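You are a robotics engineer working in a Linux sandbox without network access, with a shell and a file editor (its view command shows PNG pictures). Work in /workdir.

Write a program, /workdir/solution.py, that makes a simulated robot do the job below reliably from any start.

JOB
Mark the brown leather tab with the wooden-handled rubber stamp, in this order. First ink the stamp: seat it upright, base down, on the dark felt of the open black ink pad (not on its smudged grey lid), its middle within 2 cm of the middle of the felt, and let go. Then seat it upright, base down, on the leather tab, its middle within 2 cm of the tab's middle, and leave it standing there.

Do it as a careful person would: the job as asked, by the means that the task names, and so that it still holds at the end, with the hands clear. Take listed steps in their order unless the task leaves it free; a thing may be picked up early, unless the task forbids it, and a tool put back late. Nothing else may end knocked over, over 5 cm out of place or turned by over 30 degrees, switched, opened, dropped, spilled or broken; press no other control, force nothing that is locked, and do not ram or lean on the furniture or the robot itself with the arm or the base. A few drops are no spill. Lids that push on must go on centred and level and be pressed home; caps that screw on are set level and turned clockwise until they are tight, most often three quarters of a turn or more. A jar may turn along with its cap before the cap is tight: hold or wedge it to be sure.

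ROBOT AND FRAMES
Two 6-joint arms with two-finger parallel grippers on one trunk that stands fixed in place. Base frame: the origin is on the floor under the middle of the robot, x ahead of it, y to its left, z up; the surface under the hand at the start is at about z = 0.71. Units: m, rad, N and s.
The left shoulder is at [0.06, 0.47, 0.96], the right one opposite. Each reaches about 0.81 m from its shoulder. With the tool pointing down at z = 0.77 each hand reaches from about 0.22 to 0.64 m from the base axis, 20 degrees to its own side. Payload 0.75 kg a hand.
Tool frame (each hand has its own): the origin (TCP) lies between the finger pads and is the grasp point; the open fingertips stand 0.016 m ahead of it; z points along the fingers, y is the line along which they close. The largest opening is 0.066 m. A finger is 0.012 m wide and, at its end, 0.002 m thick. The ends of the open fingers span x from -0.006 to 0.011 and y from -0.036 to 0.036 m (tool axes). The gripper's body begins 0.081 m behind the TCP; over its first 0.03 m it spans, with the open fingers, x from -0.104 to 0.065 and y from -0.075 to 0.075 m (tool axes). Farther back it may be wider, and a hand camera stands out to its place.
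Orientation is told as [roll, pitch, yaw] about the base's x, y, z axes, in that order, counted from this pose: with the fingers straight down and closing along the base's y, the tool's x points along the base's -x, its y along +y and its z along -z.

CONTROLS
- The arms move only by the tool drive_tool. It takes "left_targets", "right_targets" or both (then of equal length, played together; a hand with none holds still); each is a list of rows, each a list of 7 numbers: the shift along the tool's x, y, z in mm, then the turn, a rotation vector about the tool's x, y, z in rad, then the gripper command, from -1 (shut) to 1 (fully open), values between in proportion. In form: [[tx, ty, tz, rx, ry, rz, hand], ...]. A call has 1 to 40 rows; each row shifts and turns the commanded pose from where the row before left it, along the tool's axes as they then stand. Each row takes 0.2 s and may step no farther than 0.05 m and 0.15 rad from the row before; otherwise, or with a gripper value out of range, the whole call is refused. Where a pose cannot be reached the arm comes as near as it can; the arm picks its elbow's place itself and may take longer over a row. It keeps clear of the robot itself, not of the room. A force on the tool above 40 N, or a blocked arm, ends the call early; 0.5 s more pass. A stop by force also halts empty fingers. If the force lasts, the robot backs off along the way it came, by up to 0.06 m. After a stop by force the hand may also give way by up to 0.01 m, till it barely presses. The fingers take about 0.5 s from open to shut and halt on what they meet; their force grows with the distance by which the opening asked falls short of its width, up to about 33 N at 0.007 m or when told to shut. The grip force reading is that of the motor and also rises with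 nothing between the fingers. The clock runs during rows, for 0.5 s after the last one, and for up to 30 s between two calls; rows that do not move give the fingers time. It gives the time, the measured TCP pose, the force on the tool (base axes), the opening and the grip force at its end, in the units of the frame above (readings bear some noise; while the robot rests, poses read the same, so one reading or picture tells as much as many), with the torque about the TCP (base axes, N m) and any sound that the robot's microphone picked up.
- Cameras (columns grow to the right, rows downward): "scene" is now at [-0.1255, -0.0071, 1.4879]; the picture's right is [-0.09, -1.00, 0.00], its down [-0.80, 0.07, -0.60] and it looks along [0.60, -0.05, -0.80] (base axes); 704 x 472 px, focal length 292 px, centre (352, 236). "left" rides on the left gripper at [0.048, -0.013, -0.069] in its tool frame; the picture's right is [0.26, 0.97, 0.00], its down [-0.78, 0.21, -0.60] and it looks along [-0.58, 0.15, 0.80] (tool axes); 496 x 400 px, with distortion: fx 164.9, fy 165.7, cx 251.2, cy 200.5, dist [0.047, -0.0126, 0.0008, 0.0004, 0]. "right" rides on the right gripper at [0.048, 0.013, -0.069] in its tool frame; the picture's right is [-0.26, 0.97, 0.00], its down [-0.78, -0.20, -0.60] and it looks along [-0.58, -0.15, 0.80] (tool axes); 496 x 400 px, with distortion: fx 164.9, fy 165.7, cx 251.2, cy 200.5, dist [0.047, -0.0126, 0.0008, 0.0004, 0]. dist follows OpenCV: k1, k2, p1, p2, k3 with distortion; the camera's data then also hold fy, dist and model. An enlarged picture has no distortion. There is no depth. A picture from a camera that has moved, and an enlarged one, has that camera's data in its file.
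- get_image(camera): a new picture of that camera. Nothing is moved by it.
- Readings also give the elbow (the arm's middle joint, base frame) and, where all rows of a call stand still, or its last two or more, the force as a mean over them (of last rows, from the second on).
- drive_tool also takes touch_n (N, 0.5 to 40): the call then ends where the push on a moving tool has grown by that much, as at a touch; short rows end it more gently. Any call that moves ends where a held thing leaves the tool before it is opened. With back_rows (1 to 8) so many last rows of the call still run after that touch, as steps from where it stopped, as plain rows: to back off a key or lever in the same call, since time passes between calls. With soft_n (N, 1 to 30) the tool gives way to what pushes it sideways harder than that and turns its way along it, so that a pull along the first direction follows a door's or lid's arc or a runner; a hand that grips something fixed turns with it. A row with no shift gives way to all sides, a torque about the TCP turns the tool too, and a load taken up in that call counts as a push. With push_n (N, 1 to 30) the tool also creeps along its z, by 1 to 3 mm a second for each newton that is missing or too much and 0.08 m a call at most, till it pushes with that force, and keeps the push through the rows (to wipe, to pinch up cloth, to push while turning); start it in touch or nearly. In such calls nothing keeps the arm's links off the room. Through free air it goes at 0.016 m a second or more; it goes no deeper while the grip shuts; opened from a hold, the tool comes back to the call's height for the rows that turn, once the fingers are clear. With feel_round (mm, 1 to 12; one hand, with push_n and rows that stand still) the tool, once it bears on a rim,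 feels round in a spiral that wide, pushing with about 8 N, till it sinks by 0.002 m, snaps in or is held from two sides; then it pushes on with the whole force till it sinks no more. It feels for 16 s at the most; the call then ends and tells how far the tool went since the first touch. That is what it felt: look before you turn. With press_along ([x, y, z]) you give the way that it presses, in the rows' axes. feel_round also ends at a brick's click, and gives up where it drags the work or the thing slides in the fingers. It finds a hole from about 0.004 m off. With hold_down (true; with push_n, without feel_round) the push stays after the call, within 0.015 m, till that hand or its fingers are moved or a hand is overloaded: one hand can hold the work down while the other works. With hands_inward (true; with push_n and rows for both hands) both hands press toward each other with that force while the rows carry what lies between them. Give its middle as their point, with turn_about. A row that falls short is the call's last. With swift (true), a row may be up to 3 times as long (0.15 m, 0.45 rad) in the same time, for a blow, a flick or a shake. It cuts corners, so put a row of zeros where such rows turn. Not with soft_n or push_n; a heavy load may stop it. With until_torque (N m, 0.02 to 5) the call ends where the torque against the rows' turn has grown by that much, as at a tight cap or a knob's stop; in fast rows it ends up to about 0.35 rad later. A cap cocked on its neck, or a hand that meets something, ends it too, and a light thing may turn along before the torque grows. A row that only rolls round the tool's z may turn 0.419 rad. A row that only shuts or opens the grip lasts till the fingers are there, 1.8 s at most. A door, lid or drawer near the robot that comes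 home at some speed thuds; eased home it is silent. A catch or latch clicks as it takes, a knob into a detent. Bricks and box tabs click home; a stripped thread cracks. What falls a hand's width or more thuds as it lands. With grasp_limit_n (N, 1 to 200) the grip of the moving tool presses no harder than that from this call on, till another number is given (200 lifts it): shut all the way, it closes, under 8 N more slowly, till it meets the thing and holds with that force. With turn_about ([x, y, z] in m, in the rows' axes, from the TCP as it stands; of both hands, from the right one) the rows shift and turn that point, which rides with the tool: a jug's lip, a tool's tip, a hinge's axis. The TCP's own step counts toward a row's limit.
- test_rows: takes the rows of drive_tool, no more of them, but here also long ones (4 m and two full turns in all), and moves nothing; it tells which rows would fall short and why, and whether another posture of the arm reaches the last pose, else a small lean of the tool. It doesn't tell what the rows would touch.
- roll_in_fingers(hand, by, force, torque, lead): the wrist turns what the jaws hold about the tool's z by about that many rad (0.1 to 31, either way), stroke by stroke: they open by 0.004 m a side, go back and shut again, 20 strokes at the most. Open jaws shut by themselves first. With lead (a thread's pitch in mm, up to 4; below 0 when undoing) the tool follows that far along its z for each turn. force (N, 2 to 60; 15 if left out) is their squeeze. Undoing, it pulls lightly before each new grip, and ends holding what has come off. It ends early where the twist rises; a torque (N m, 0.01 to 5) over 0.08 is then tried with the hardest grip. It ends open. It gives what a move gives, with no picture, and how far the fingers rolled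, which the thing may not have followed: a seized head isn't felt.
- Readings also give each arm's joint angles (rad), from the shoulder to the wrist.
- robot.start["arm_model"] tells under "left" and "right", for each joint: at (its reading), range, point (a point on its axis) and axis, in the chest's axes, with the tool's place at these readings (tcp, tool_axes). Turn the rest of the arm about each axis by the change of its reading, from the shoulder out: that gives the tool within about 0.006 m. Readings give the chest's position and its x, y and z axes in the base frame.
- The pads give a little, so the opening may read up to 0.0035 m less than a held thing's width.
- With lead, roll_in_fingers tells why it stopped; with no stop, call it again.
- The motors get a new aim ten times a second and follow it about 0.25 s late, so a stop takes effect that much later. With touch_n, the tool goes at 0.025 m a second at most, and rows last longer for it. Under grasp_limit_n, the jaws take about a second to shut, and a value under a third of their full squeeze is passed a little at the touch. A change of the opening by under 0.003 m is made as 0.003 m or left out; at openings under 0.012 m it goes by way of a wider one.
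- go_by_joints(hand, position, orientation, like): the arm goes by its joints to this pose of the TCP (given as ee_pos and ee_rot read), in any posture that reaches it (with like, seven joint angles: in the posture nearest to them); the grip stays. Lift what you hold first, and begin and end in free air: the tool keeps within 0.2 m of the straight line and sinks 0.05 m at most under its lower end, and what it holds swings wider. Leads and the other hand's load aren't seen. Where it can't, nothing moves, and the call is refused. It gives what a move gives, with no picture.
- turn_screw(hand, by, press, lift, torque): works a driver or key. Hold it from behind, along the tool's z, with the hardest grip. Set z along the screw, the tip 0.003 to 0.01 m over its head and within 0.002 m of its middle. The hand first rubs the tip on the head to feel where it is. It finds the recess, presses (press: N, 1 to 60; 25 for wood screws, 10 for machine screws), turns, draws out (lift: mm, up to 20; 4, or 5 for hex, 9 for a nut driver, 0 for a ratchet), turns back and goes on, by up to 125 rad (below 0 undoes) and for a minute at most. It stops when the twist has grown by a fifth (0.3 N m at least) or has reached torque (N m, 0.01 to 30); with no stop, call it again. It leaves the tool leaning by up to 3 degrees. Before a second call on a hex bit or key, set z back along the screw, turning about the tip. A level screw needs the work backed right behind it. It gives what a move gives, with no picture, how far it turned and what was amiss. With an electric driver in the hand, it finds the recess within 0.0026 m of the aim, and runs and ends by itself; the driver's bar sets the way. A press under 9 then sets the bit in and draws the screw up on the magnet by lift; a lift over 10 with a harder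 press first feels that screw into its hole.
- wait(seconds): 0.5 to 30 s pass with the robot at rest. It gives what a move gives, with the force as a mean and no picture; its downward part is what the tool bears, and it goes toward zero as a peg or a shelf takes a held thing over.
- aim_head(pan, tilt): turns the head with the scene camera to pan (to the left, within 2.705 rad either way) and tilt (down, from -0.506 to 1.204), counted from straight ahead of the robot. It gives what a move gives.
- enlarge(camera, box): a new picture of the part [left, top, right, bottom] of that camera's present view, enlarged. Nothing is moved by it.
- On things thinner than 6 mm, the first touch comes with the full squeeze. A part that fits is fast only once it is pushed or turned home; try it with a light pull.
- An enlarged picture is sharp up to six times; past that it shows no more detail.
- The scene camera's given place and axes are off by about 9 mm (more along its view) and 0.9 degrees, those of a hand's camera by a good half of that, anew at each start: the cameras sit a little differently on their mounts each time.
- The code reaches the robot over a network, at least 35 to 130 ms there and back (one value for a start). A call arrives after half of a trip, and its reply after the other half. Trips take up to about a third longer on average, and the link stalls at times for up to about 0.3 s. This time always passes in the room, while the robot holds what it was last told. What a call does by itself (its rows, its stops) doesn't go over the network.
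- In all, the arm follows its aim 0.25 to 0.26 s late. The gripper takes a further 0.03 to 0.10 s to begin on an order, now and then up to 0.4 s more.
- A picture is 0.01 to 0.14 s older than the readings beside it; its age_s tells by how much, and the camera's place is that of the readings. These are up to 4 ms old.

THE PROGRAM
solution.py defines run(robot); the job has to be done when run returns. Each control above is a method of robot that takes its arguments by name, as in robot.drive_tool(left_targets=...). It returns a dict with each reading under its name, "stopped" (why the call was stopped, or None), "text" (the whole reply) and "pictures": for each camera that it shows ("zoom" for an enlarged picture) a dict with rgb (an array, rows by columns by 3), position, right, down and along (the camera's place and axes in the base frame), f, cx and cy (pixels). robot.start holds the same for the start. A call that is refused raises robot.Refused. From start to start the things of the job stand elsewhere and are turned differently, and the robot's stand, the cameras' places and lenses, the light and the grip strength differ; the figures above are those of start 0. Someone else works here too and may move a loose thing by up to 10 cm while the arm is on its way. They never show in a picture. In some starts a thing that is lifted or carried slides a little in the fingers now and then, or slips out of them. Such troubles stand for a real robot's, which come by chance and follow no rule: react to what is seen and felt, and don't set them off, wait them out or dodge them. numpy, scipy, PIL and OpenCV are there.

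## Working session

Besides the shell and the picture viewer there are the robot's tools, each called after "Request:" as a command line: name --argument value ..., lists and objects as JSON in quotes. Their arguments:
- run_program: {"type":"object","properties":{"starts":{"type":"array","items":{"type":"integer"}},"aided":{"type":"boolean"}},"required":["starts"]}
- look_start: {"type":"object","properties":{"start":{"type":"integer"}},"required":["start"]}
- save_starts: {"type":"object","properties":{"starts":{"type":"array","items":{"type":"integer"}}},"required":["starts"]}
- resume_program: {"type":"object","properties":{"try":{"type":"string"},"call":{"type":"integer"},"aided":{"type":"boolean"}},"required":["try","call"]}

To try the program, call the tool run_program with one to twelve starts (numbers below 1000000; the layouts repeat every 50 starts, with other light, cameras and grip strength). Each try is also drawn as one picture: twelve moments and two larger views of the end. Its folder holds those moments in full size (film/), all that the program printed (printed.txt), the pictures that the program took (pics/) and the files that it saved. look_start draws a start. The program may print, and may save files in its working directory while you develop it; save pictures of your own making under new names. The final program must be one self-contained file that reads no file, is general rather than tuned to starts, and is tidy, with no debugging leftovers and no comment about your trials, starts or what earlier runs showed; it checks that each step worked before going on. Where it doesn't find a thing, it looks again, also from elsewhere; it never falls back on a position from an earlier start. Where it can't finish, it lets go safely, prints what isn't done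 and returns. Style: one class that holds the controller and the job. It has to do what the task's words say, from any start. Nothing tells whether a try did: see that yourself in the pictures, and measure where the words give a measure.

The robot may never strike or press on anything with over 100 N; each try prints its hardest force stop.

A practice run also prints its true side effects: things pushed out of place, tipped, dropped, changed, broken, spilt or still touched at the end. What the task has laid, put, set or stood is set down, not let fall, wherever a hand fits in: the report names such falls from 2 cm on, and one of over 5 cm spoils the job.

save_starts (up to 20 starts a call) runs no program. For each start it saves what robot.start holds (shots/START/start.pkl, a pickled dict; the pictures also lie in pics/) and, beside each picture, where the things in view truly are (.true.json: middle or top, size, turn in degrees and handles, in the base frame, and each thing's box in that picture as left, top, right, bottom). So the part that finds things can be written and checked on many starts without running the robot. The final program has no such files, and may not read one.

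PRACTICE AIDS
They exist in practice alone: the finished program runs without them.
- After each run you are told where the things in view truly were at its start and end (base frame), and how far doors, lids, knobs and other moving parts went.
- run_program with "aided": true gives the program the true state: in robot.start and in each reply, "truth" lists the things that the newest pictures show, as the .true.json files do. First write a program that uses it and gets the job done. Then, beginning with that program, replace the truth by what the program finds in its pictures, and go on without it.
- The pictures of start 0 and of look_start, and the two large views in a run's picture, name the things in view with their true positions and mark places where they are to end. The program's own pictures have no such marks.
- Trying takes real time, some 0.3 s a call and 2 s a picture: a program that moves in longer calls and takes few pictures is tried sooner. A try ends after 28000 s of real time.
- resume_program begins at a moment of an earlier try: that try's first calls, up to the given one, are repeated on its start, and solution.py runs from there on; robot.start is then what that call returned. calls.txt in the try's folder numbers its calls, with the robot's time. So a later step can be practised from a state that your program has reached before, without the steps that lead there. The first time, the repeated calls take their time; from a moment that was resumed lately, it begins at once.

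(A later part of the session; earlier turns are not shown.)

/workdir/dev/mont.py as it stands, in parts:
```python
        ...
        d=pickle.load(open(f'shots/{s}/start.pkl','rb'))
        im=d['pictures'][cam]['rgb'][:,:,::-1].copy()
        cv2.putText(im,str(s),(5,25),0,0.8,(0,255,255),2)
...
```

View /workdir/dev/m1.png

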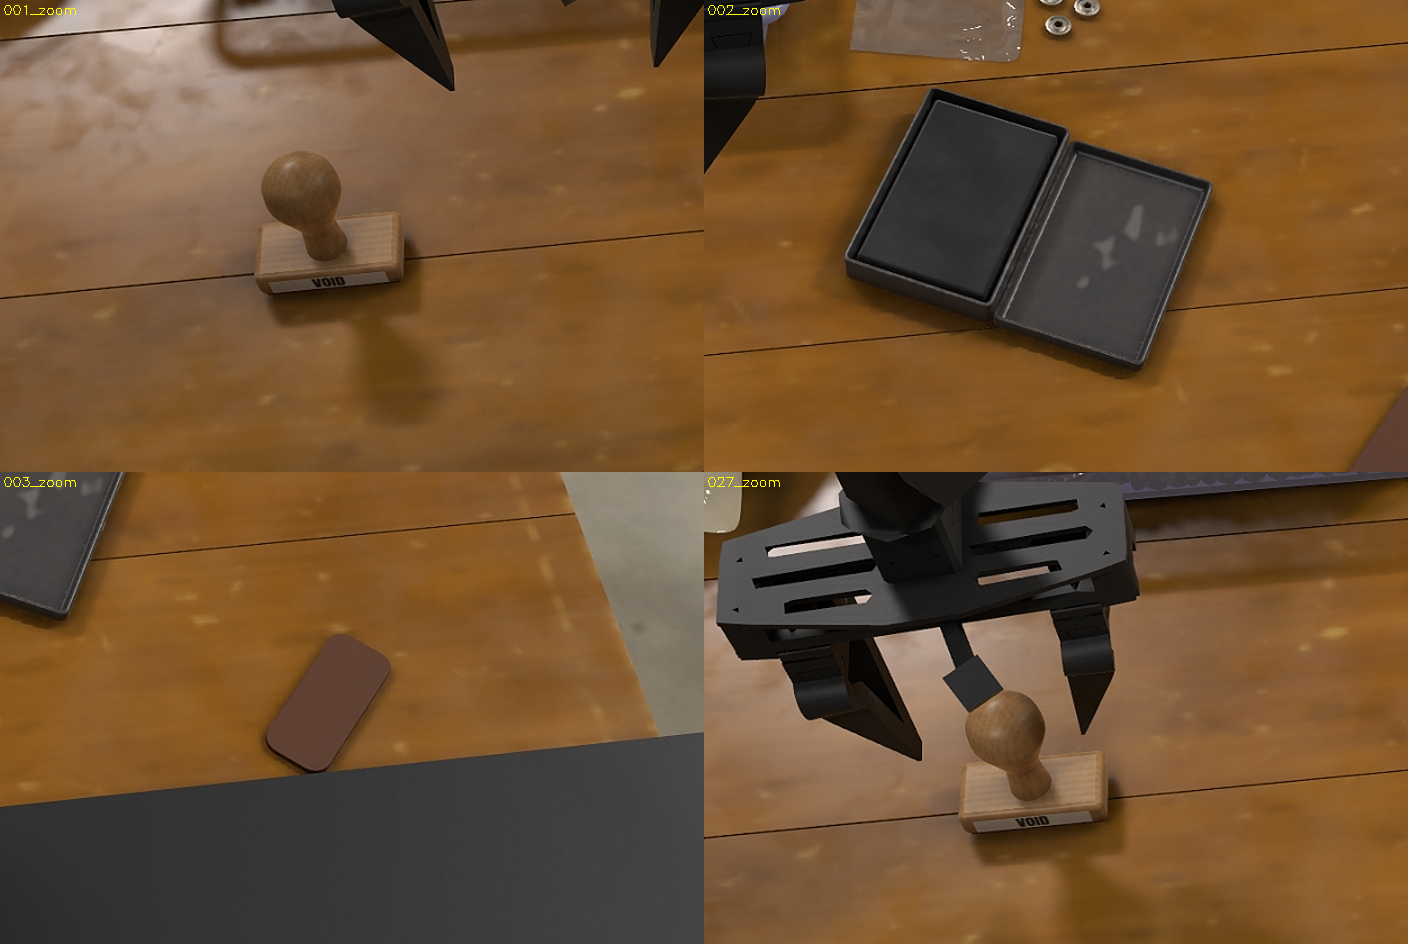

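View /workdir/dev/m2.png

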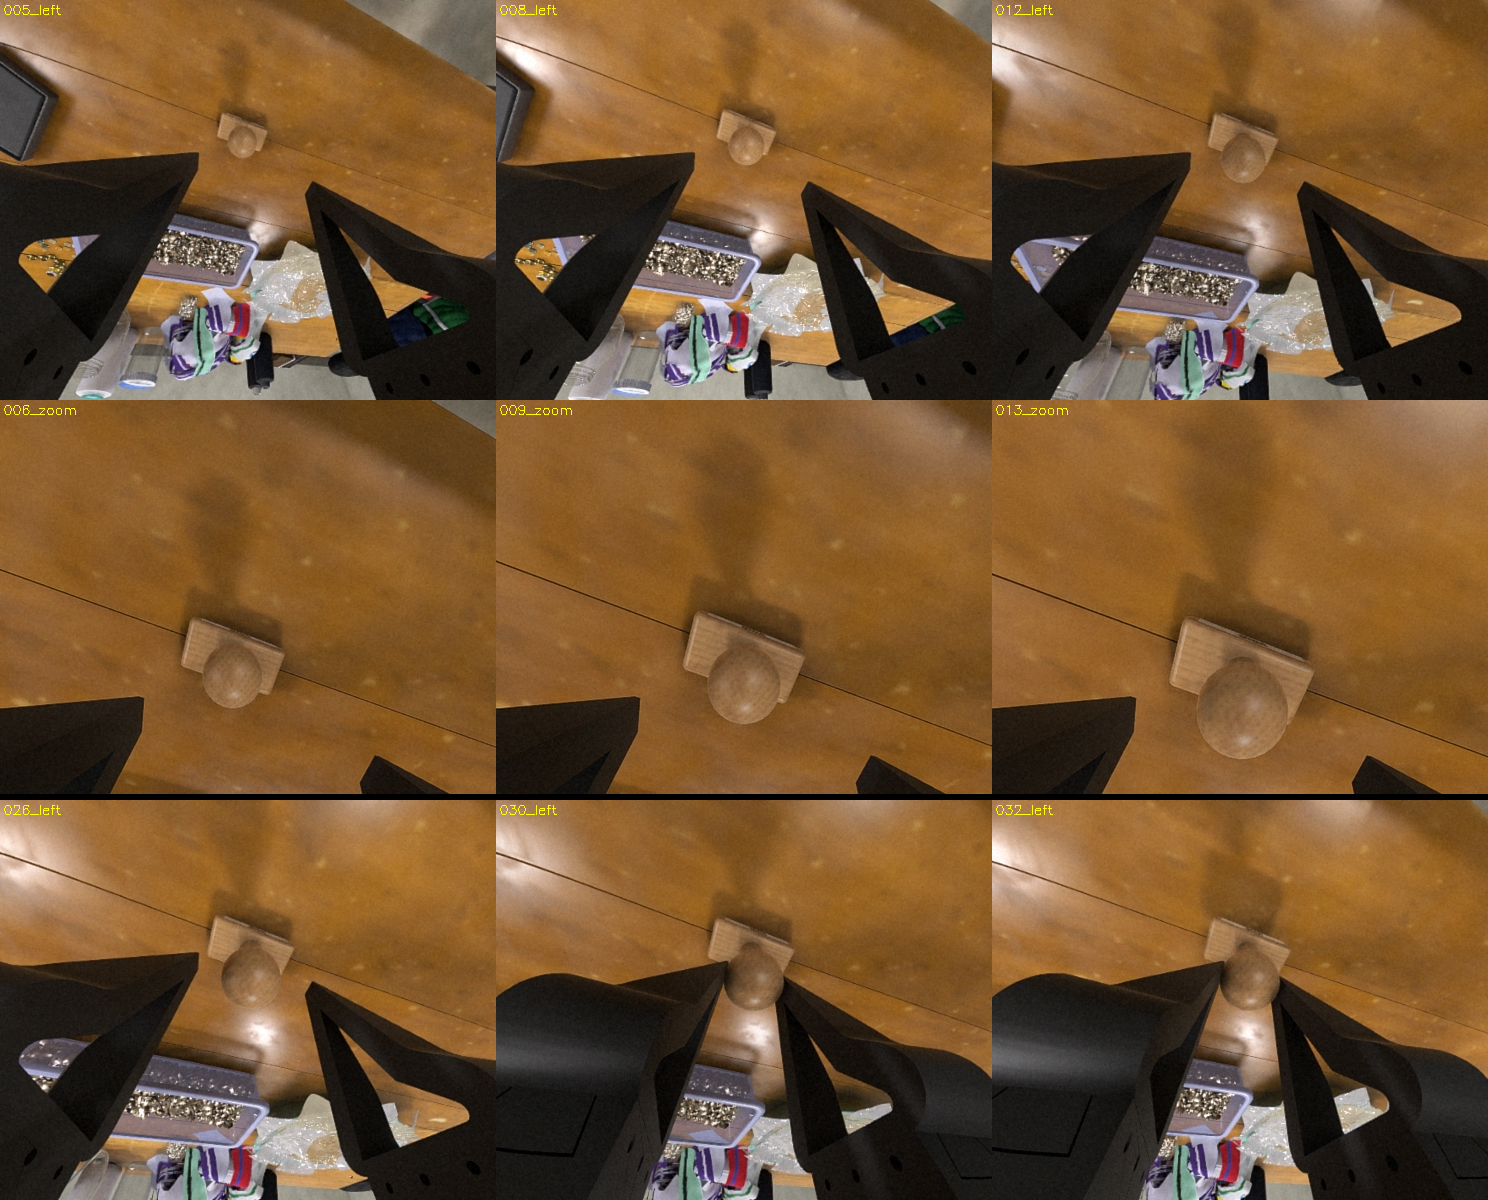

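```bash
cd /workdir; cat > dev/reach.py <<'E'
import json,pickle,os,numpy as np
SL=np.array([.06,.47]);SR=np.array([.06,-.47])
for s in range(30):
    t=json.load(open(f'shots/{s}/pics/000_scene.true.json'))['things']
    g=lambda n,k:[np.array(x[k][:2]) for x in t if x['name']==n and k in x][0]
    st,fe,tb=g('rubber stamp','centre'),g('ink pad','top'),g('leather tab','centre')
    n=np.linalg.norm
    print(s,'L stamp %.2f felt %.2f tab %.2f | R stamp %.2f felt %.2f tab %.2f'%(n(st-SL),n(fe-SL),n(tb-SL),n(st-SR),n(fe-SR),n(tb-SR)))
d=pickle.load(open('shots/2/start.pkl','rb'));c=d['pictures']['scene']
def bp(u,v,z):
    r=c['along']+c['right']*(u-c['cx'])/c['f']+c['down']*(v-c['cy'])/c['f']; return (c['position']+r*(z-c['position'][2])/r[2]).round(3)
for z in (0.80,0.833,0.86): print(z,bp(300,222,z),bp(645,229,z),bp(352,428,z))
m=d['arm_model']['left'];P=np.array(m['point']);n=np.linalg.norm
print(n(P[3]-P[1]),n(P[5]-P[3]),n(np.array(m['tcp'])-P[5]))
E
python3 dev/reach.py
cat > solution.py <<'E'
import numpy as np, pickle, os
from scipy.spatial.transform import Rotation as Rot
R0=np.diag([-1.,1,-1])
def pose(r,h): return np.array(r[h+'_ee_pos']), Rot.from_euler('xyz',r[h+'_ee_rot']).as_matrix()@R0
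def ori(az,tilt): return Rot.from_euler('yz',[-tilt,az],degrees=True).as_matrix()@R0
def row(p,R,p1,R1): return [float(v) for v in [*(R.T@(p1-p)*1000),*Rot.from_matrix(R.T@R1).as_rotvec(),1]]
def run(robot):
    r=robot.start
    p,R=pose(r,'left')
    first=True
    for az,tilt in ((0,0),(-45,0),(-90,0),(-135,0),(45,0),(90,0),(-60,25),(-90,25),(0,25)):
      for x in (0.18,0.20,0.22,0.24,0.26,0.28,0.30):
        p1=np.array([x,0.1,0.90]);p2=np.array([x,0.1,0.77]);R1=ori(az,tilt)
        t=robot.test_rows(left_targets=[row(p,R,p1,R1),row(p1,R1,p2,R1)])
        if first: print(t); first=False
        print(az,tilt,x,t['text'][:260].replace('\n',' | '))
        if 'short' not in t['text'] and 'not' not in t['text']: break
    for box in ([0,0,496,400],[-50,-50,300,200],[100,50,400,150]):
        try:
            z=robot.enlarge(camera='left',box=box); print(box,{k:(v.shape if k=='rgb' else v) for k,v in z['pictures']['zoom'].items()})
        except Exception as e: print(box,repr(e))
    z=robot.aim_head(pan=0,tilt=0.95); print(list(z), list(z['pictures']))
E
```

```text
0 L stamp 0.46 felt 0.63 tab 0.82 | R stamp 0.56 felt 0.46 tab 0.28
1 L stamp 0.41 felt 0.66 tab 0.76 | R stamp 0.72 felt 0.53 tab 0.29
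2 L stamp 0.35 felt 0.57 tab 0.62 | R stamp 0.77 felt 0.52 tab 0.39
3 L stamp 0.41 felt 0.72 tab 0.85 | R stamp 0.69 felt 0.54 tab 0.45
4 L stamp 0.43 felt 0.52 tab 0.70 | R stamp 0.65 felt 0.56 tab 0.39
5 L stamp 0.47 felt 0.67 tab 0.83 | R stamp 0.80 felt 0.63 tab 0.52
6 L stamp 0.44 felt 0.62 tab 0.73 | R stamp 0.64 felt 0.40 tab 0.45
7 L stamp 0.45 felt 0.56 tab 0.79 | R stamp 0.81 felt 0.52 tab 0.55
8 L stamp 0.55 felt 0.55 tab 0.79 | R stamp 0.78 felt 0.53 tab 0.41
9 L stamp 0.42 felt 0.64 tab 0.75 | R stamp 0.74 felt 0.53 tab 0.33
10 L stamp 0.54 felt 0.49 tab 0.80 | R stamp 0.71 felt 0.52 tab 0.45
11 L stamp 0.53 felt 0.63 tab 0.81 | R stamp 0.87 felt 0.61 tab 0.39
12 L stamp 0.37 felt 0.63 tab 0.78 | R stamp 0.72 felt 0.49 tab 0.40
13 L stamp 0.55 felt 0.73 tab 0.89 | R stamp 0.75 felt 0.50 tab 0.35
14 L stamp 0.48 felt 0.51 tab 0.74 | R stamp 0.69 felt 0.49 tab 0.45
15 L stamp 0.45 felt 0.64 tab 0.82 | R stamp 0.68 felt 0.54 tab 0.45
16 L stamp 0.37 felt 0.68 tab 0.78 | R stamp 0.82 felt 0.64 tab 0.41
17 L stamp 0.41 felt 0.45 tab 0.68 | R stamp 0.80 felt 0.62 tab 0.52
18 L stamp 0.33 felt 0.68 tab 0.79 | R stamp 0.74 felt 0.66 tab 0.51
19 L stamp 0.31 felt 0.56 tab 0.82 | R stamp 0.78 felt 0.59 tab 0.44
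20 L stamp 0.35 felt 0.56 tab 0.67 | R stamp 0.67 felt 0.57 tab 0.38
21 L stamp 0.46 felt 0.56 tab 0.76 | R stamp 0.62 felt 0.50 tab 0.31
22 L stamp 0.50 felt 0.60 tab 0.83 | R stamp 0.58 felt 0.59 tab 0.27
23 L stamp 0.43 felt 0.63 tab 0.63 | R stamp 0.88 felt 0.44 tab 0.60
24 L stamp 0.48 felt 0.62 tab 0.79 | R stamp 0.60 felt 0.52 tab 0.54
25 L stamp 0.48 felt 0.58 tab 0.72 | R stamp 0.83 felt 0.57 tab 0.41
26 L stamp 0.30 felt 0.53 tab 0.73 | R stamp 0.72 felt 0.59 tab 0.33
27 L stamp 0.37 felt 0.51 tab 0.71 | R stamp 0.75 felt 0.55 tab 0.42
28 L stamp 0.36 felt 0.58 tab 0.73 | R stamp 0.72 felt 0.69 tab 0.45
29 L stamp 0.32 felt 0.58 tab 0.63 | R stamp 0.70 felt 0.44 tab 0.53
0.8 [0.207 0.128 0.8  ] [ 0.213 -0.628  0.8  ] [-0.187  0.001  0.8  ]
0.833 [0.19  0.122 0.833] [ 0.196 -0.597  0.833] [-0.185  0.001  0.833]
0.86 [0.176 0.117 0.86 ] [ 0.182 -0.572  0.86 ] [-0.183  0.001  0.86 ]
0.305867324178311 0.30002656549045786 0.19971725013127933
```

Request:
run_program --starts '[0]' --aided true

```text
start 0: the program ran to its end; ended at 3 s after 42 calls; force stops 0; side effects: none; picture: runs/004_start0/film.png
truly, at the start (base frame, m): rubber stamp middle [0.249, 0.053, 0.749], turned -90.0 degrees; ink pad top [0.331, -0.097, 0.724], turned 103.0 degrees; middle of the leather tab top [0.3, -0.318, 0.713], turned -76.0 degrees; leather tab middle [0.3, -0.318, 0.712], turned -166.0 degrees; ink pad middle [0.296, -0.105, 0.718], turned 103.0 degrees; snap tray middle [0.582, 0.074, 0.734], turned -90.0 degrees; zip bag middle [0.546, -0.141, 0.711], its own corners [[0.508, -0.179, 0.711], [0.566, -0.191, 0.711], [0.584, -0.108, 0.711], [0.525, -0.095, 0.711]], 100% lying open; zip bag middle [0.587, 0.274, 0.742], its own corners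 [[0.593, 0.336, 0.738], [0.532, 0.304, 0.746], [0.578, 0.215, 0.739], [0.64, 0.249, 0.745]], 100% lying open; zip bag middle [0.564, 0.31, 0.741], its own corners [[0.513, 0.357, 0.749], [0.507, 0.272, 0.732], [0.611, 0.263, 0.747], [0.617, 0.348, 0.739]], 100% lying open
truly, at the end (base frame, m): rubber stamp middle [0.249, 0.053, 0.749], turned -90.0 degrees; ink pad top [0.331, -0.097, 0.724], turned 103.0 degrees; middle of the leather tab top [0.3, -0.318, 0.713], turned -76.0 degrees; leather tab middle [0.3, -0.318, 0.712], turned -166.0 degrees; ink pad middle [0.296, -0.105, 0.718], turned 103.0 degrees; snap fastener middle [0.528, -0.201, 0.712], turned -55.0 degrees; snap tray middle [0.582, 0.074, 0.734], turned -90.0 degrees; zip bag middle [0.546, -0.141, 0.711], its own corners [[0.508, -0.179, 0.711], [0.566, -0.191, 0.711], [0.584, -0.108, 0.711], [0.525, -0.095, 0.711]], 100% lying open; zip bag middle [0.587, 0.274, 0.742], its own corners [[0.593, 0.336, 0.738], [0.532, 0.304, 0.746], [0.578, 0.215, 0.739], [0.64, 0.249, 0.745]], 100% lying open; zip bag middle [0.564, 0.31, 0.741], its own corners [[0.513, 0.357, 0.749], [0.507, 0.272, 0.732], [0.611, 0.263, 0.747], [0.617, 0.348, 0.739]], 100% lying open; shirt button middle [0.652, -0.096, 0.711], turned -72.0 degrees
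posture reaches the last pose from here)
-90 25 0.22 left hand would fall short: row 2 (row 2: the arm would meet the robot's body; short by 0.055 m and 0.0 rad; no clear posture reaches the last pose from here; it does with the tool turned by [0.0, 0.471, -0.227] rad about the base axes)
-90 25 0.24 every row is in reach
0 25 0.18 left hand would fall short: row 2 (row 2: the arm would meet the robot's body; short by 0.073 m and 0.0 rad; no clear posture reaches the last pose from here)
0 25 0.2 left hand would fall short: row 2 (row 2: the arm would meet the robot's body; short by 0.044 m and 0.0 rad; no clear posture reaches the last pose from here; it does with the tool turned by [0.0, 0.524, -0.017] rad about the base axes)
0 25 0.22 left hand would fall short: row 2 (row 2: the arm would meet the robot's body; short by 0.028 m and 0.0 rad; no clear posture reaches the last pose from here; it does with the tool turned by [0.0, 0.262, 0.0] rad about the base axes)
0 25 0.24 left hand would fall short: row 2 (row 2: the arm would meet the robot's body; short by 0.02 m and 0.0 rad; no clear posture reaches the last pose from here; it does with the tool turned by [0.0, 0.262, 0.0] rad about the base axes)
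0 25 0.26 left hand would fall short: row 2 (row 2: the arm would meet the robot's body; short by 0.016 m and 0.0 rad; no clear posture reaches the last pose from here; it does with the tool turned by [-0.175, 0.192, -0.087] rad about the base axes)
0 25 0.28 every row is in reach
[0, 0, 496, 400] {'position': array([0.3058, 0.0176, 1.081 ]), 'right': array([-0.2542,  0.9671,  0.0139]), 'down': array([0.7792, 0.1962, 0.5952]), 'along': array([ 0.5729,  0.1621, -0.8035]), 'f': 162.4, 'cx': 251.8, 'cy': 198.9, 'age_s': 0.027, 'rgb': (394, 496, 3)}
[-50, -50, 300, 200] Refused('-50 is not a number from 0 to 496')
[100, 50, 400, 150] {'position': array([0.3058, 0.0176, 1.081 ]), 'right': array([-0.2542,  0.9671,  0.0138]), 'down': array([0.7792, 0.1962, 0.5952]), 'along': array([ 0.5729,  0.162 , -0.8035]), 'f': 281.1, 'cx': 250.0, 'cy': 346.5, 'age_s': 0.037, 'rgb': (394, 496, 3)}
['stopped', 'text', 't', 'left_ee_pos', 'left_ee_rot', 'left_wrist_force', 'left_moment', 'left_opening', 'left_gripper_force', 'left_joint angles', 'left_elbow', 'right_ee_pos', 'right_ee_rot', 'right_wrist_force', 'right_moment', 'right_opening', 'right_gripper_force', 'right_joint angles', 'right_elbow', 'chest position', 'chest axes', 'head pan, tilt', 'truth', 'pictures'] []
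```

```bash
cd /workdir; cut -c1-125 runs/004_start0/printed.txt | sed 's/left hand would fall short://' | head -40
```

```text
{'stopped': None, 'text': " row 2 (row 2: the arm would meet the robot's body; short by 0.077 m an
0 0 0.18  row 2 (row 2: the arm would meet the robot's body; short by 0.077 m and 0.0 rad; no clea
0 0 0.2  row 2 (row 2: the arm would meet the robot's body; short by 0.016 m and 0.0 rad; no clear
0 0 0.22 every row is in reach
-45 0 0.18  row 2 (row 2: the arm would meet the robot's body; short by 0.075 m and 0.0 rad; no cl
-45 0 0.2  row 2 (row 2: the arm would meet the robot's body; short by 0.075 m and 0.0 rad; no cle
-45 0 0.22  row 2 (row 2: the arm would meet the robot's body; short by 0.043 m and 0.0 rad; no cl
-45 0 0.24 every row is in reach
-90 0 0.18  row 2 (row 2: the arm would meet the robot's body; short by 0.075 m and 0.0 rad; no cl
-90 0 0.2  row 2 (row 2: the arm would meet the robot's body; short by 0.075 m and 0.0 rad; no cle
-90 0 0.22  row 2 (row 2: the arm would meet the robot's body; short by 0.05 m and 0.0 rad; no cle
-90 0 0.24 every row is in reach
-135 0 0.18  row 2 (row 2: the arm would meet the robot's body; short by 0.074 m and 0.0 rad; no c
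-135 0 0.2  row 2 (row 2: the arm would meet the robot's body; short by 0.072 m and 0.0 rad; no cl
-135 0 0.22  row 2 (row 2: the arm would meet the robot's body; short by 0.035 m and 0.0 rad; no c
-135 0 0.24 every row is in reach
45 0 0.18  row 2 (row 2: the arm would meet the robot's body; short by 0.077 m and 0.0 rad; no cle
45 0 0.2  row 2 (row 2: the arm would meet the robot's body; short by 0.077 m and 0.0 rad; no clea
45 0 0.22  row 2 (row 2: the arm would meet the robot's body; short by 0.043 m and 0.0 rad; no cle
45 0 0.24 every row is in reach
90 0 0.18  row 2 (row 2: the arm would meet the robot's body; short by 0.075 m and 0.0 rad; no cle
90 0 0.2  row 2 (row 2: the arm would meet the robot's body; short by 0.074 m and 0.0 rad; no clea
90 0 0.22  row 2 (row 2: the arm would meet the robot's body; short by 0.049 m and 0.0 rad; no cle
90 0 0.24 every row is in reach
-60 25 0.18  row 2 (row 2: the arm would meet the robot's body; short by 0.078 m and 0.0 rad; no c
-60 25 0.2  row 2 (row 2: the arm would meet the robot's body; short by 0.078 m and 0.0 rad; no cl
-60 25 0.22  row 2 (row 2: the arm would meet the robot's body; short by 0.058 m and 0.0 rad; no c
-60 25 0.24  row 2 (row 2: the arm would meet the robot's body; short by 0.035 m and 0.0 rad; no c
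-60 25 0.26 every row is in reach
-90 25 0.18  row 2 (row 2: the arm would meet the robot's body; short by 0.076 m and 0.0 rad; no c
-90 25 0.2  row 2 (row 2: the arm would meet the robot's body; short by 0.076 m and 0.0 rad; no cl
-90 25 0.22  row 2 (row 2: the arm would meet the robot's body; short by 0.055 m and 0.0 rad; no c
-90 25 0.24 every row is in reach
0 25 0.18  row 2 (row 2: the arm would meet the robot's body; short by 0.073 m and 0.0 rad; no cle
0 25 0.2  row 2 (row 2: the arm would meet the robot's body; short by 0.044 m and 0.0 rad; no clea
0 25 0.22  row 2 (row 2: the arm would meet the robot's body; short by 0.028 m and 0.0 rad; no cle
0 25 0.24  row 2 (row 2: the arm would meet the robot's body; short by 0.02 m and 0.0 rad; no clea
0 25 0.26  row 2 (row 2: the arm would meet the robot's body; short by 0.016 m and 0.0 rad; no cle
0 25 0.28 every row is in reach
[0, 0, 496, 400] {'position': array([0.3058, 0.0176, 1.081 ]), 'right': array([-0.2542,  0.9671,  0.0139]), 'down': array([0.
```

```bash
cd /workdir; df -h /workdir | tail -1; cat > dev/aided.py <<'E'
import numpy as np, pickle, cv2
from scipy.spatial.transform import Rotation as Rot
DOWN=np.diag([-1.,1,-1]); UP=np.array([0,0,1.])
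SH={'left':np.array([.06,.47,.96]),'right':np.array([.06,-.47,.96])}
KNOB=0.061
def ori(az,tilt): return Rot.from_euler('yz',[-tilt,az]).as_matrix()@DOWN
def wrap(a,period=2*np.pi): return (a+period/2)%period-period/2
def proj(c,P):
    d=np.array(P)-c['position']; z=d@c['along']
    return c['cx']+c['f']*(d@c['right'])/z, c['cy']+c['f']*(d@c['down'])/z
BODY=np.array([[x,y,z] for x in(-.104,.065) for y in (-.05,.05) for z in(-.081,-.11)]+[[0,y,z] for y in(-.085,.085) for z in(-.05,-.11)])
def strain(h,p,R):
    z=R[:,2]; w=p-0.2*z-SH[h]; d=np.linalg.norm(w)
    if d>0.597: return np.inf
    rho=np.hypot(w[0],w[1]); er=np.array([w[0],w[1],0])/rho
    el=np.arctan2(w[2],rho)-np.arccos((d*d+.3**2-.306**2)/(2*d*.3))
    f=er*np.cos(el)+UP*np.sin(el); side=np.cross(UP,er)
    ax=np.cross(f,z); bend=np.arctan2(np.linalg.norm(ax),f@z); ax/=np.linalg.norm(ax)+1e-9
    twist=np.arccos(np.clip(ax@side,-1,1)); roll=np.arccos(np.clip(ax@R[:,1],-1,1))
    b=p+BODY@R.T
    gap=np.maximum(b[:,0]-0.165,b[:,2]-0.87).min()
    if bend<0.3 or bend>2.05 or twist>1.6 or roll>2.6 or gap<0: return np.inf
    return max(0,(d-.53)/.04)**2+max(0,(.7-bend)/.25)**2+(twist/1.0)**2+(roll/1.6)**2+max(0,(.04-gap)/.02)**2
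def plan(s,sy,t,ty):
    best=[]
    for h in SH:
        for tilt in np.radians([0,8,16,24,32,40]):
            for az in np.radians(np.arange(-165,180,15)):
                c0=max(strain(h,s+UP*k,ori(az,tilt)) for k in(0,.06))
                if c0==np.inf: continue
                d0=wrap(ty-sy,np.pi)
                for d in (d0,d0-np.sign(d0)*np.pi):
                    R=ori(az+d,tilt)
                    c1=max(strain(h,t+UP*k,R) for k in(0,.04))
                    if c1==np.inf: continue
                    cm=max(strain(h,s+(t-s)*k+UP*.04,ori(az+d*k,tilt)) for k in(.25,.5,.75))
                    best.append((c0+c1+.5*cm+(tilt/.3)**2+(d/2)**2,h,tilt,az,d))
    return sorted(best)
class Job:
    def __init__(s,robot):
        s.robot=robot; s.r=robot.start; s.aim={h:s.pose(h) for h in SH}; s.grip={h:1. for h in SH}; s.log=[]; s.truth=s.r['truth']
    def pose(s,h): return np.array(s.r[h+'_ee_pos']), Rot.from_euler('xyz',s.r[h+'_ee_rot']).as_matrix()@DOWN
    def drive(s,h,p1,R1,step=.03,turn=.12,hold=0,**kw):
        p,R=s.aim[h]; rv=Rot.from_matrix(R.T@R1).as_rotvec()
        n=int(min(38,max(1,np.ceil(np.linalg.norm(p1-p)/step),np.ceil(np.linalg.norm(rv)/turn))))
        rows=[[*((R@Rot.from_rotvec(rv*i/n).as_matrix()).T@(p1-p)/n*1000),*(rv/n),s.grip[h]] for i in range(n)]+[[0]*6+[s.grip[h]]]*hold
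        s.r=s.robot.drive_tool(**{h+'_targets':[[float(v) for v in r] for r in rows]},**kw)
        s.aim[h]=(p1,R1)
        if s.r['stopped'] or 'short' in s.r['text']:
            print('  STOP',s.r['text'].split('\n')[-1]); s.aim[h]=s.pose(h)
    def go(s,h,p1,R1,tol=.002,tries=4,**kw):
        p,R=s.pose(h); a,A=s.aim[h]
        if np.linalg.norm(p1-p)>.07: s.drive(h,p1,R1,**kw)
        else: s.drive(h,a+p1-p,R1,**kw)
        errs=[]
        for i in range(tries):
            e=p1-s.pose(h)[0]; errs.append(round(np.linalg.norm(e)*1000,1))
            if np.linalg.norm(e)<tol: break
            s.drive(h,s.aim[h][0]+e,R1)
        print('  go',errs,'lag',((s.aim[h][0]-s.pose(h)[0])*1000).round(1))
    def pic(s,tag,cam,box):
        z=s.robot.enlarge(camera=cam,box=[float(v) for v in box]); c=dict(z['pictures']['zoom'])
        c['png']=cv2.imencode('.png',c.pop('rgb'))[1]
        for t in z['truth']: s.truth=[u for u in s.truth if (u['name'],'top' in u)!=(t['name'],'top' in t)]+[t]
        s.log.append(dict(tag=tag,cam=cam,pic=c,truth=s.truth,seen=z['truth'],r={k:v for k,v in s.r.items() if k not in('pictures','truth','arm_model')}))
        return c
    def get(s,n,k): 
        t=[t for t in s.truth if t['name']==n and k in t][0]; return np.array(t[k],float).ravel(),np.radians(t['yaw']),t
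    def look(s,tag,h): s.pic(tag,h,[93,0,403,246])
    def park(s,h):
        p,R=s.pose(h); sg=1 if h=='left' else -1
        if p[2]<0.9: s.drive(h,np.array([p[0],p[1],0.92]),R)
        s.drive(h,np.array([.36,.42*sg,.98]),DOWN,step=.045)
    def survey(s,tag):
        c=s.robot.get_image(camera='scene')['pictures']['scene']
        for y in(.2,-.2):
            u,v=proj(c,[.40,y,.73]); w=c['f']*.32; hh=w*472/704
            s.pic(tag,'scene',[u-w,v-hh,u+w,v+hh])
    def transfer(s,name,key,h_only=None):
        k,sy,_=s.get('rubber stamp','handles'); t,ty,_=s.get(name,key)
        if name=='leather tab': t=t+UP*.001; ty+=0
        P=plan(k,sy,t+UP*KNOB,ty)
        c,h,tilt,az,d=P[0]
        print(name,'plan',round(c,1),h,np.degrees([tilt,az,d]).round())
        R=ori(az,tilt); z=R[:,2]
        s.drive(h,k+UP*.13,R,step=.04)
        for off,tag in((.09,'far'),(.04,'near'),(0,'at')):
            s.go(h,k+UP*off,R,tries=1 if off>.05 else 3); s.look(tag,h)
            if off>.05: s.pic('wide',h,[0,0,496,400])
            k2,sy2,tt=s.get('rubber stamp','handles')
            if np.linalg.norm(k2-k)>.004:
                print('  MOVED stamp',k,k2,tag,s.r['t']); s.drive(h,s.pose(h)[0]+UP*.06,R); return None
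        s.grip[h]=-1; s.drive(h,*s.aim[h]); s.look('shut',h)
        p0=s.pose(h)[0]
        def held(tag):
            k2,_,tt=s.get('rubber stamp','handles')
            print('  ',tag,'t',s.r['t'],'open',s.r[h+'_opening'],s.r[h+'_gripper_force'],'knob-tcp(tool)',((k2-s.pose(h)[0])@s.pose(h)[1]*1000).round(1),'tilt',tt['tilt'],'foot',tt['foot_top_z'][0],'F',s.r[h+'_wrist_force'])
            return s.r[h+'_opening']>.02
        held('shut')
        s.go(h,p0+UP*(t[2]-0.71)*0+UP*.038,R,tries=1,step=.012); s.look('lifted',h)
        if not held('lifted'): return 'lost',h
        R2=ori(az+d,tilt); fwd=np.array([np.cos(az+d),np.sin(az+d),0]); sd=np.cross(UP,fwd)
        dz=p0[2]-k[2]
        for rep in range(3):
            t,ty,_=s.get(name,key); goal=t+UP*(KNOB+dz+(.001 if name=='leather tab' else 0))
            views=[goal+UP*(0.75-t[2])+fwd*a+sd*b for a,b in((.05,0),(0,.07),(0,-.07),(-.07,0))]
            view=min(views,key=lambda v:strain(h,v,R2)+(0 if v is views[0] else 1))
            s.go(h,view,R2,tries=1,step=.025); s.look('view',h)
            if not held('view'): return 'lost',h
            if np.linalg.norm(s.get(name,key)[0]-t)<.004: break
            print('  MOVED',name,t,s.get(name,key)[0],s.r['t'])
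        s.go(h,goal+UP*(.75-t[2]),R2,tries=2,step=.02); s.look('over',h)
        if not held('over'): return 'lost',h
        s.go(h,goal+UP*.010,R2,tries=3,step=.01); s.look('low',h)
        if not held('low'): return 'lost',h
        s.drive(h,*s.aim[h],hold=10,push_n=4,press_along=[float(v) for v in s.aim[h][1].T@-UP]); s.look('press',h); held('press'); print('  ',s.r['text'].split('\n')[-1], ((s.pose(h)[0]-goal)*1000).round(1))
        s.aim[h]=(s.pose(h)[0]-UP*.01,s.aim[h][1])
        s.grip[h]=0.15; s.drive(h,*s.aim[h]); s.look('loose',h); held('loose')
        s.grip[h]=1; s.drive(h,*s.aim[h]); 
        s.drive(h,s.aim[h][0]+UP*.07,s.aim[h][1],step=.02); s.look('after',h)
        k2,sy2,tt=s.get('rubber stamp','handles')
        print('  RESULT',((k2-s.get(name,key)[0])*1000).round(1),np.degrees(wrap(sy2-ty,np.pi)).round(),tt['tilt'])
        return 'ok',h
    def run(s):
        for h in SH: s.park(h)
        s.robot.aim_head(pan=0,tilt=.97)
        s.survey('survey0')
        for i,(name,key) in enumerate((('ink pad','top'),('leather tab','centre'))):
            for rep in range(3):
                res=s.transfer(name,key)
                if res: break
            s.grip[res[1]]=1
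            s.park(res[1]); s.survey('survey%d'%(i+1))
            if res[0]=='lost':
                print('LOST',s.get('rubber stamp','handles')); return
def run(robot):
    j=Job(robot)
    try: j.run()
    finally: pickle.dump(j.log,open('log.pkl','wb'))
if __name__=='__main__':
    import json
    for st in range(30):
        t=json.load(open(f'shots/{st}/pics/000_scene.true.json'))['things']
        g=lambda n,k:[(np.array(x[k]).ravel(),np.radians(x['yaw'])) for x in t if x['name']==n and k in x][0]
        a,b,c=g('rubber stamp','handles'),g('ink pad','top'),g('leather tab','centre')
        o=''
        for P in (plan(*a,b[0]+UP*KNOB,b[1]),plan(b[0]+UP*KNOB,b[1],c[0]+UP*KNOB,c[1])):
            o+=' | %.1f %s %s'%(P[0][0],P[0][1],np.degrees(P[0][2:]).round()) if P else ' | none'
        print(st,o)
E
time python3 dev/aided.py
```

```text
/dev/vda        252G  1.5G   80G   2% /
0  | 2.6 right [ 0.  0. 13.] | 1.4 right [  0.  90. -89.]
1  | 6.7 left [  24. -120.   62.] | 0.9 right [  0.  15. -14.]
2  | 1.4 left [  0. -30. -56.] | 3.9 right [  0.  45. -37.]
3  | 7.3 right [32. 60. 31.] | 0.4 right [ 0. 15. 37.]
4  | 0.7 left [  0. -15. -73.] | 1.1 right [ 8. 45. 45.]
5  | 6.5 left [ 24. -90.  54.] | 2.6 right [ 16.  45. -30.]
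6  | 5.8 right [24. 75. 63.] | 1.7 right [  0.   0. -13.]
7  | 0.6 left [  8. -60.  25.] | 0.9 right [ 8. 15. 50.]
8  | 0.3 left [  8. -30. -31.] | 0.1 right [ 0. 45. -4.]
9  | 4.9 left [ 16.  15. -85.] | 0.8 right [  0.  75. -66.]
10  | 3.7 left [  0.  15. -17.] | 3.5 right [ 0.  0. 79.]
11  | 2.7 left [ 16.   0. -60.] | 3.2 right [  8.  60. -72.]
12  | 4.6 left [ 16.   0. -59.] | 0.1 right [ 0. 45. 10.]
13  | none | 1.2 right [  0. -15.  80.]
14  | 4.3 left [ 0.  0. -9.] | 3.3 right [ 0.  0. -8.]
15  | 5.0 left [  16. -120.   78.] | 0.7 right [  0.  75. -62.]
16  | 8.8 left [ 24.  15. -57.] | 4.8 right [16. 30. 59.]
17  | 0.3 left [  0. -60.  36.] | 2.2 right [ 16.  75. -29.]
18  | 14.4 left [ 32.   0. -31.] | 5.2 right [24. 45. 38.]
19  | 1.1 left [  0. -30. -20.] | 1.3 right [ 8. 45.  2.]
20  | 3.4 left [ 0.  0. 15.] | 1.4 right [  8.  75. -21.]
21  | 0.6 left [  8. -30. -49.] | 0.5 right [ 0. 45. 28.]
22  | 2.3 right [ 16. 105. -82.] | 3.5 right [  0.  60. -44.]
23  | 4.4 left [ 16.  30. -98.] | 2.0 right [  8.  90. -65.]
24  | 1.1 right [16. 60. -9.] | 0.3 right [  0.  60. -28.]
25  | 1.1 left [  8. -60.  37.] | 1.9 right [ 8. 15. 80.]
26  | 5.2 left [ 0.  0. 19.] | 3.3 right [  8.  90. -85.]
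27  | 0.0 left [  0. -45.  -7.] | 1.3 right [ 8. 30. 66.]
28  | 1.6 left [  8. -30. -16.] | 9.2 right [ 32.  45. -59.]
29  | 8.2 left [  16. -150.   25.] | 2.3 right [ 0.  0. 57.]
real	0m5.531s
user	0m5.465s
sys	0m0.090s
```

```bash
cd /workdir; sed '/^if __name__/,$d' dev/aided.py > solution.py
```

```text
(no output)
```

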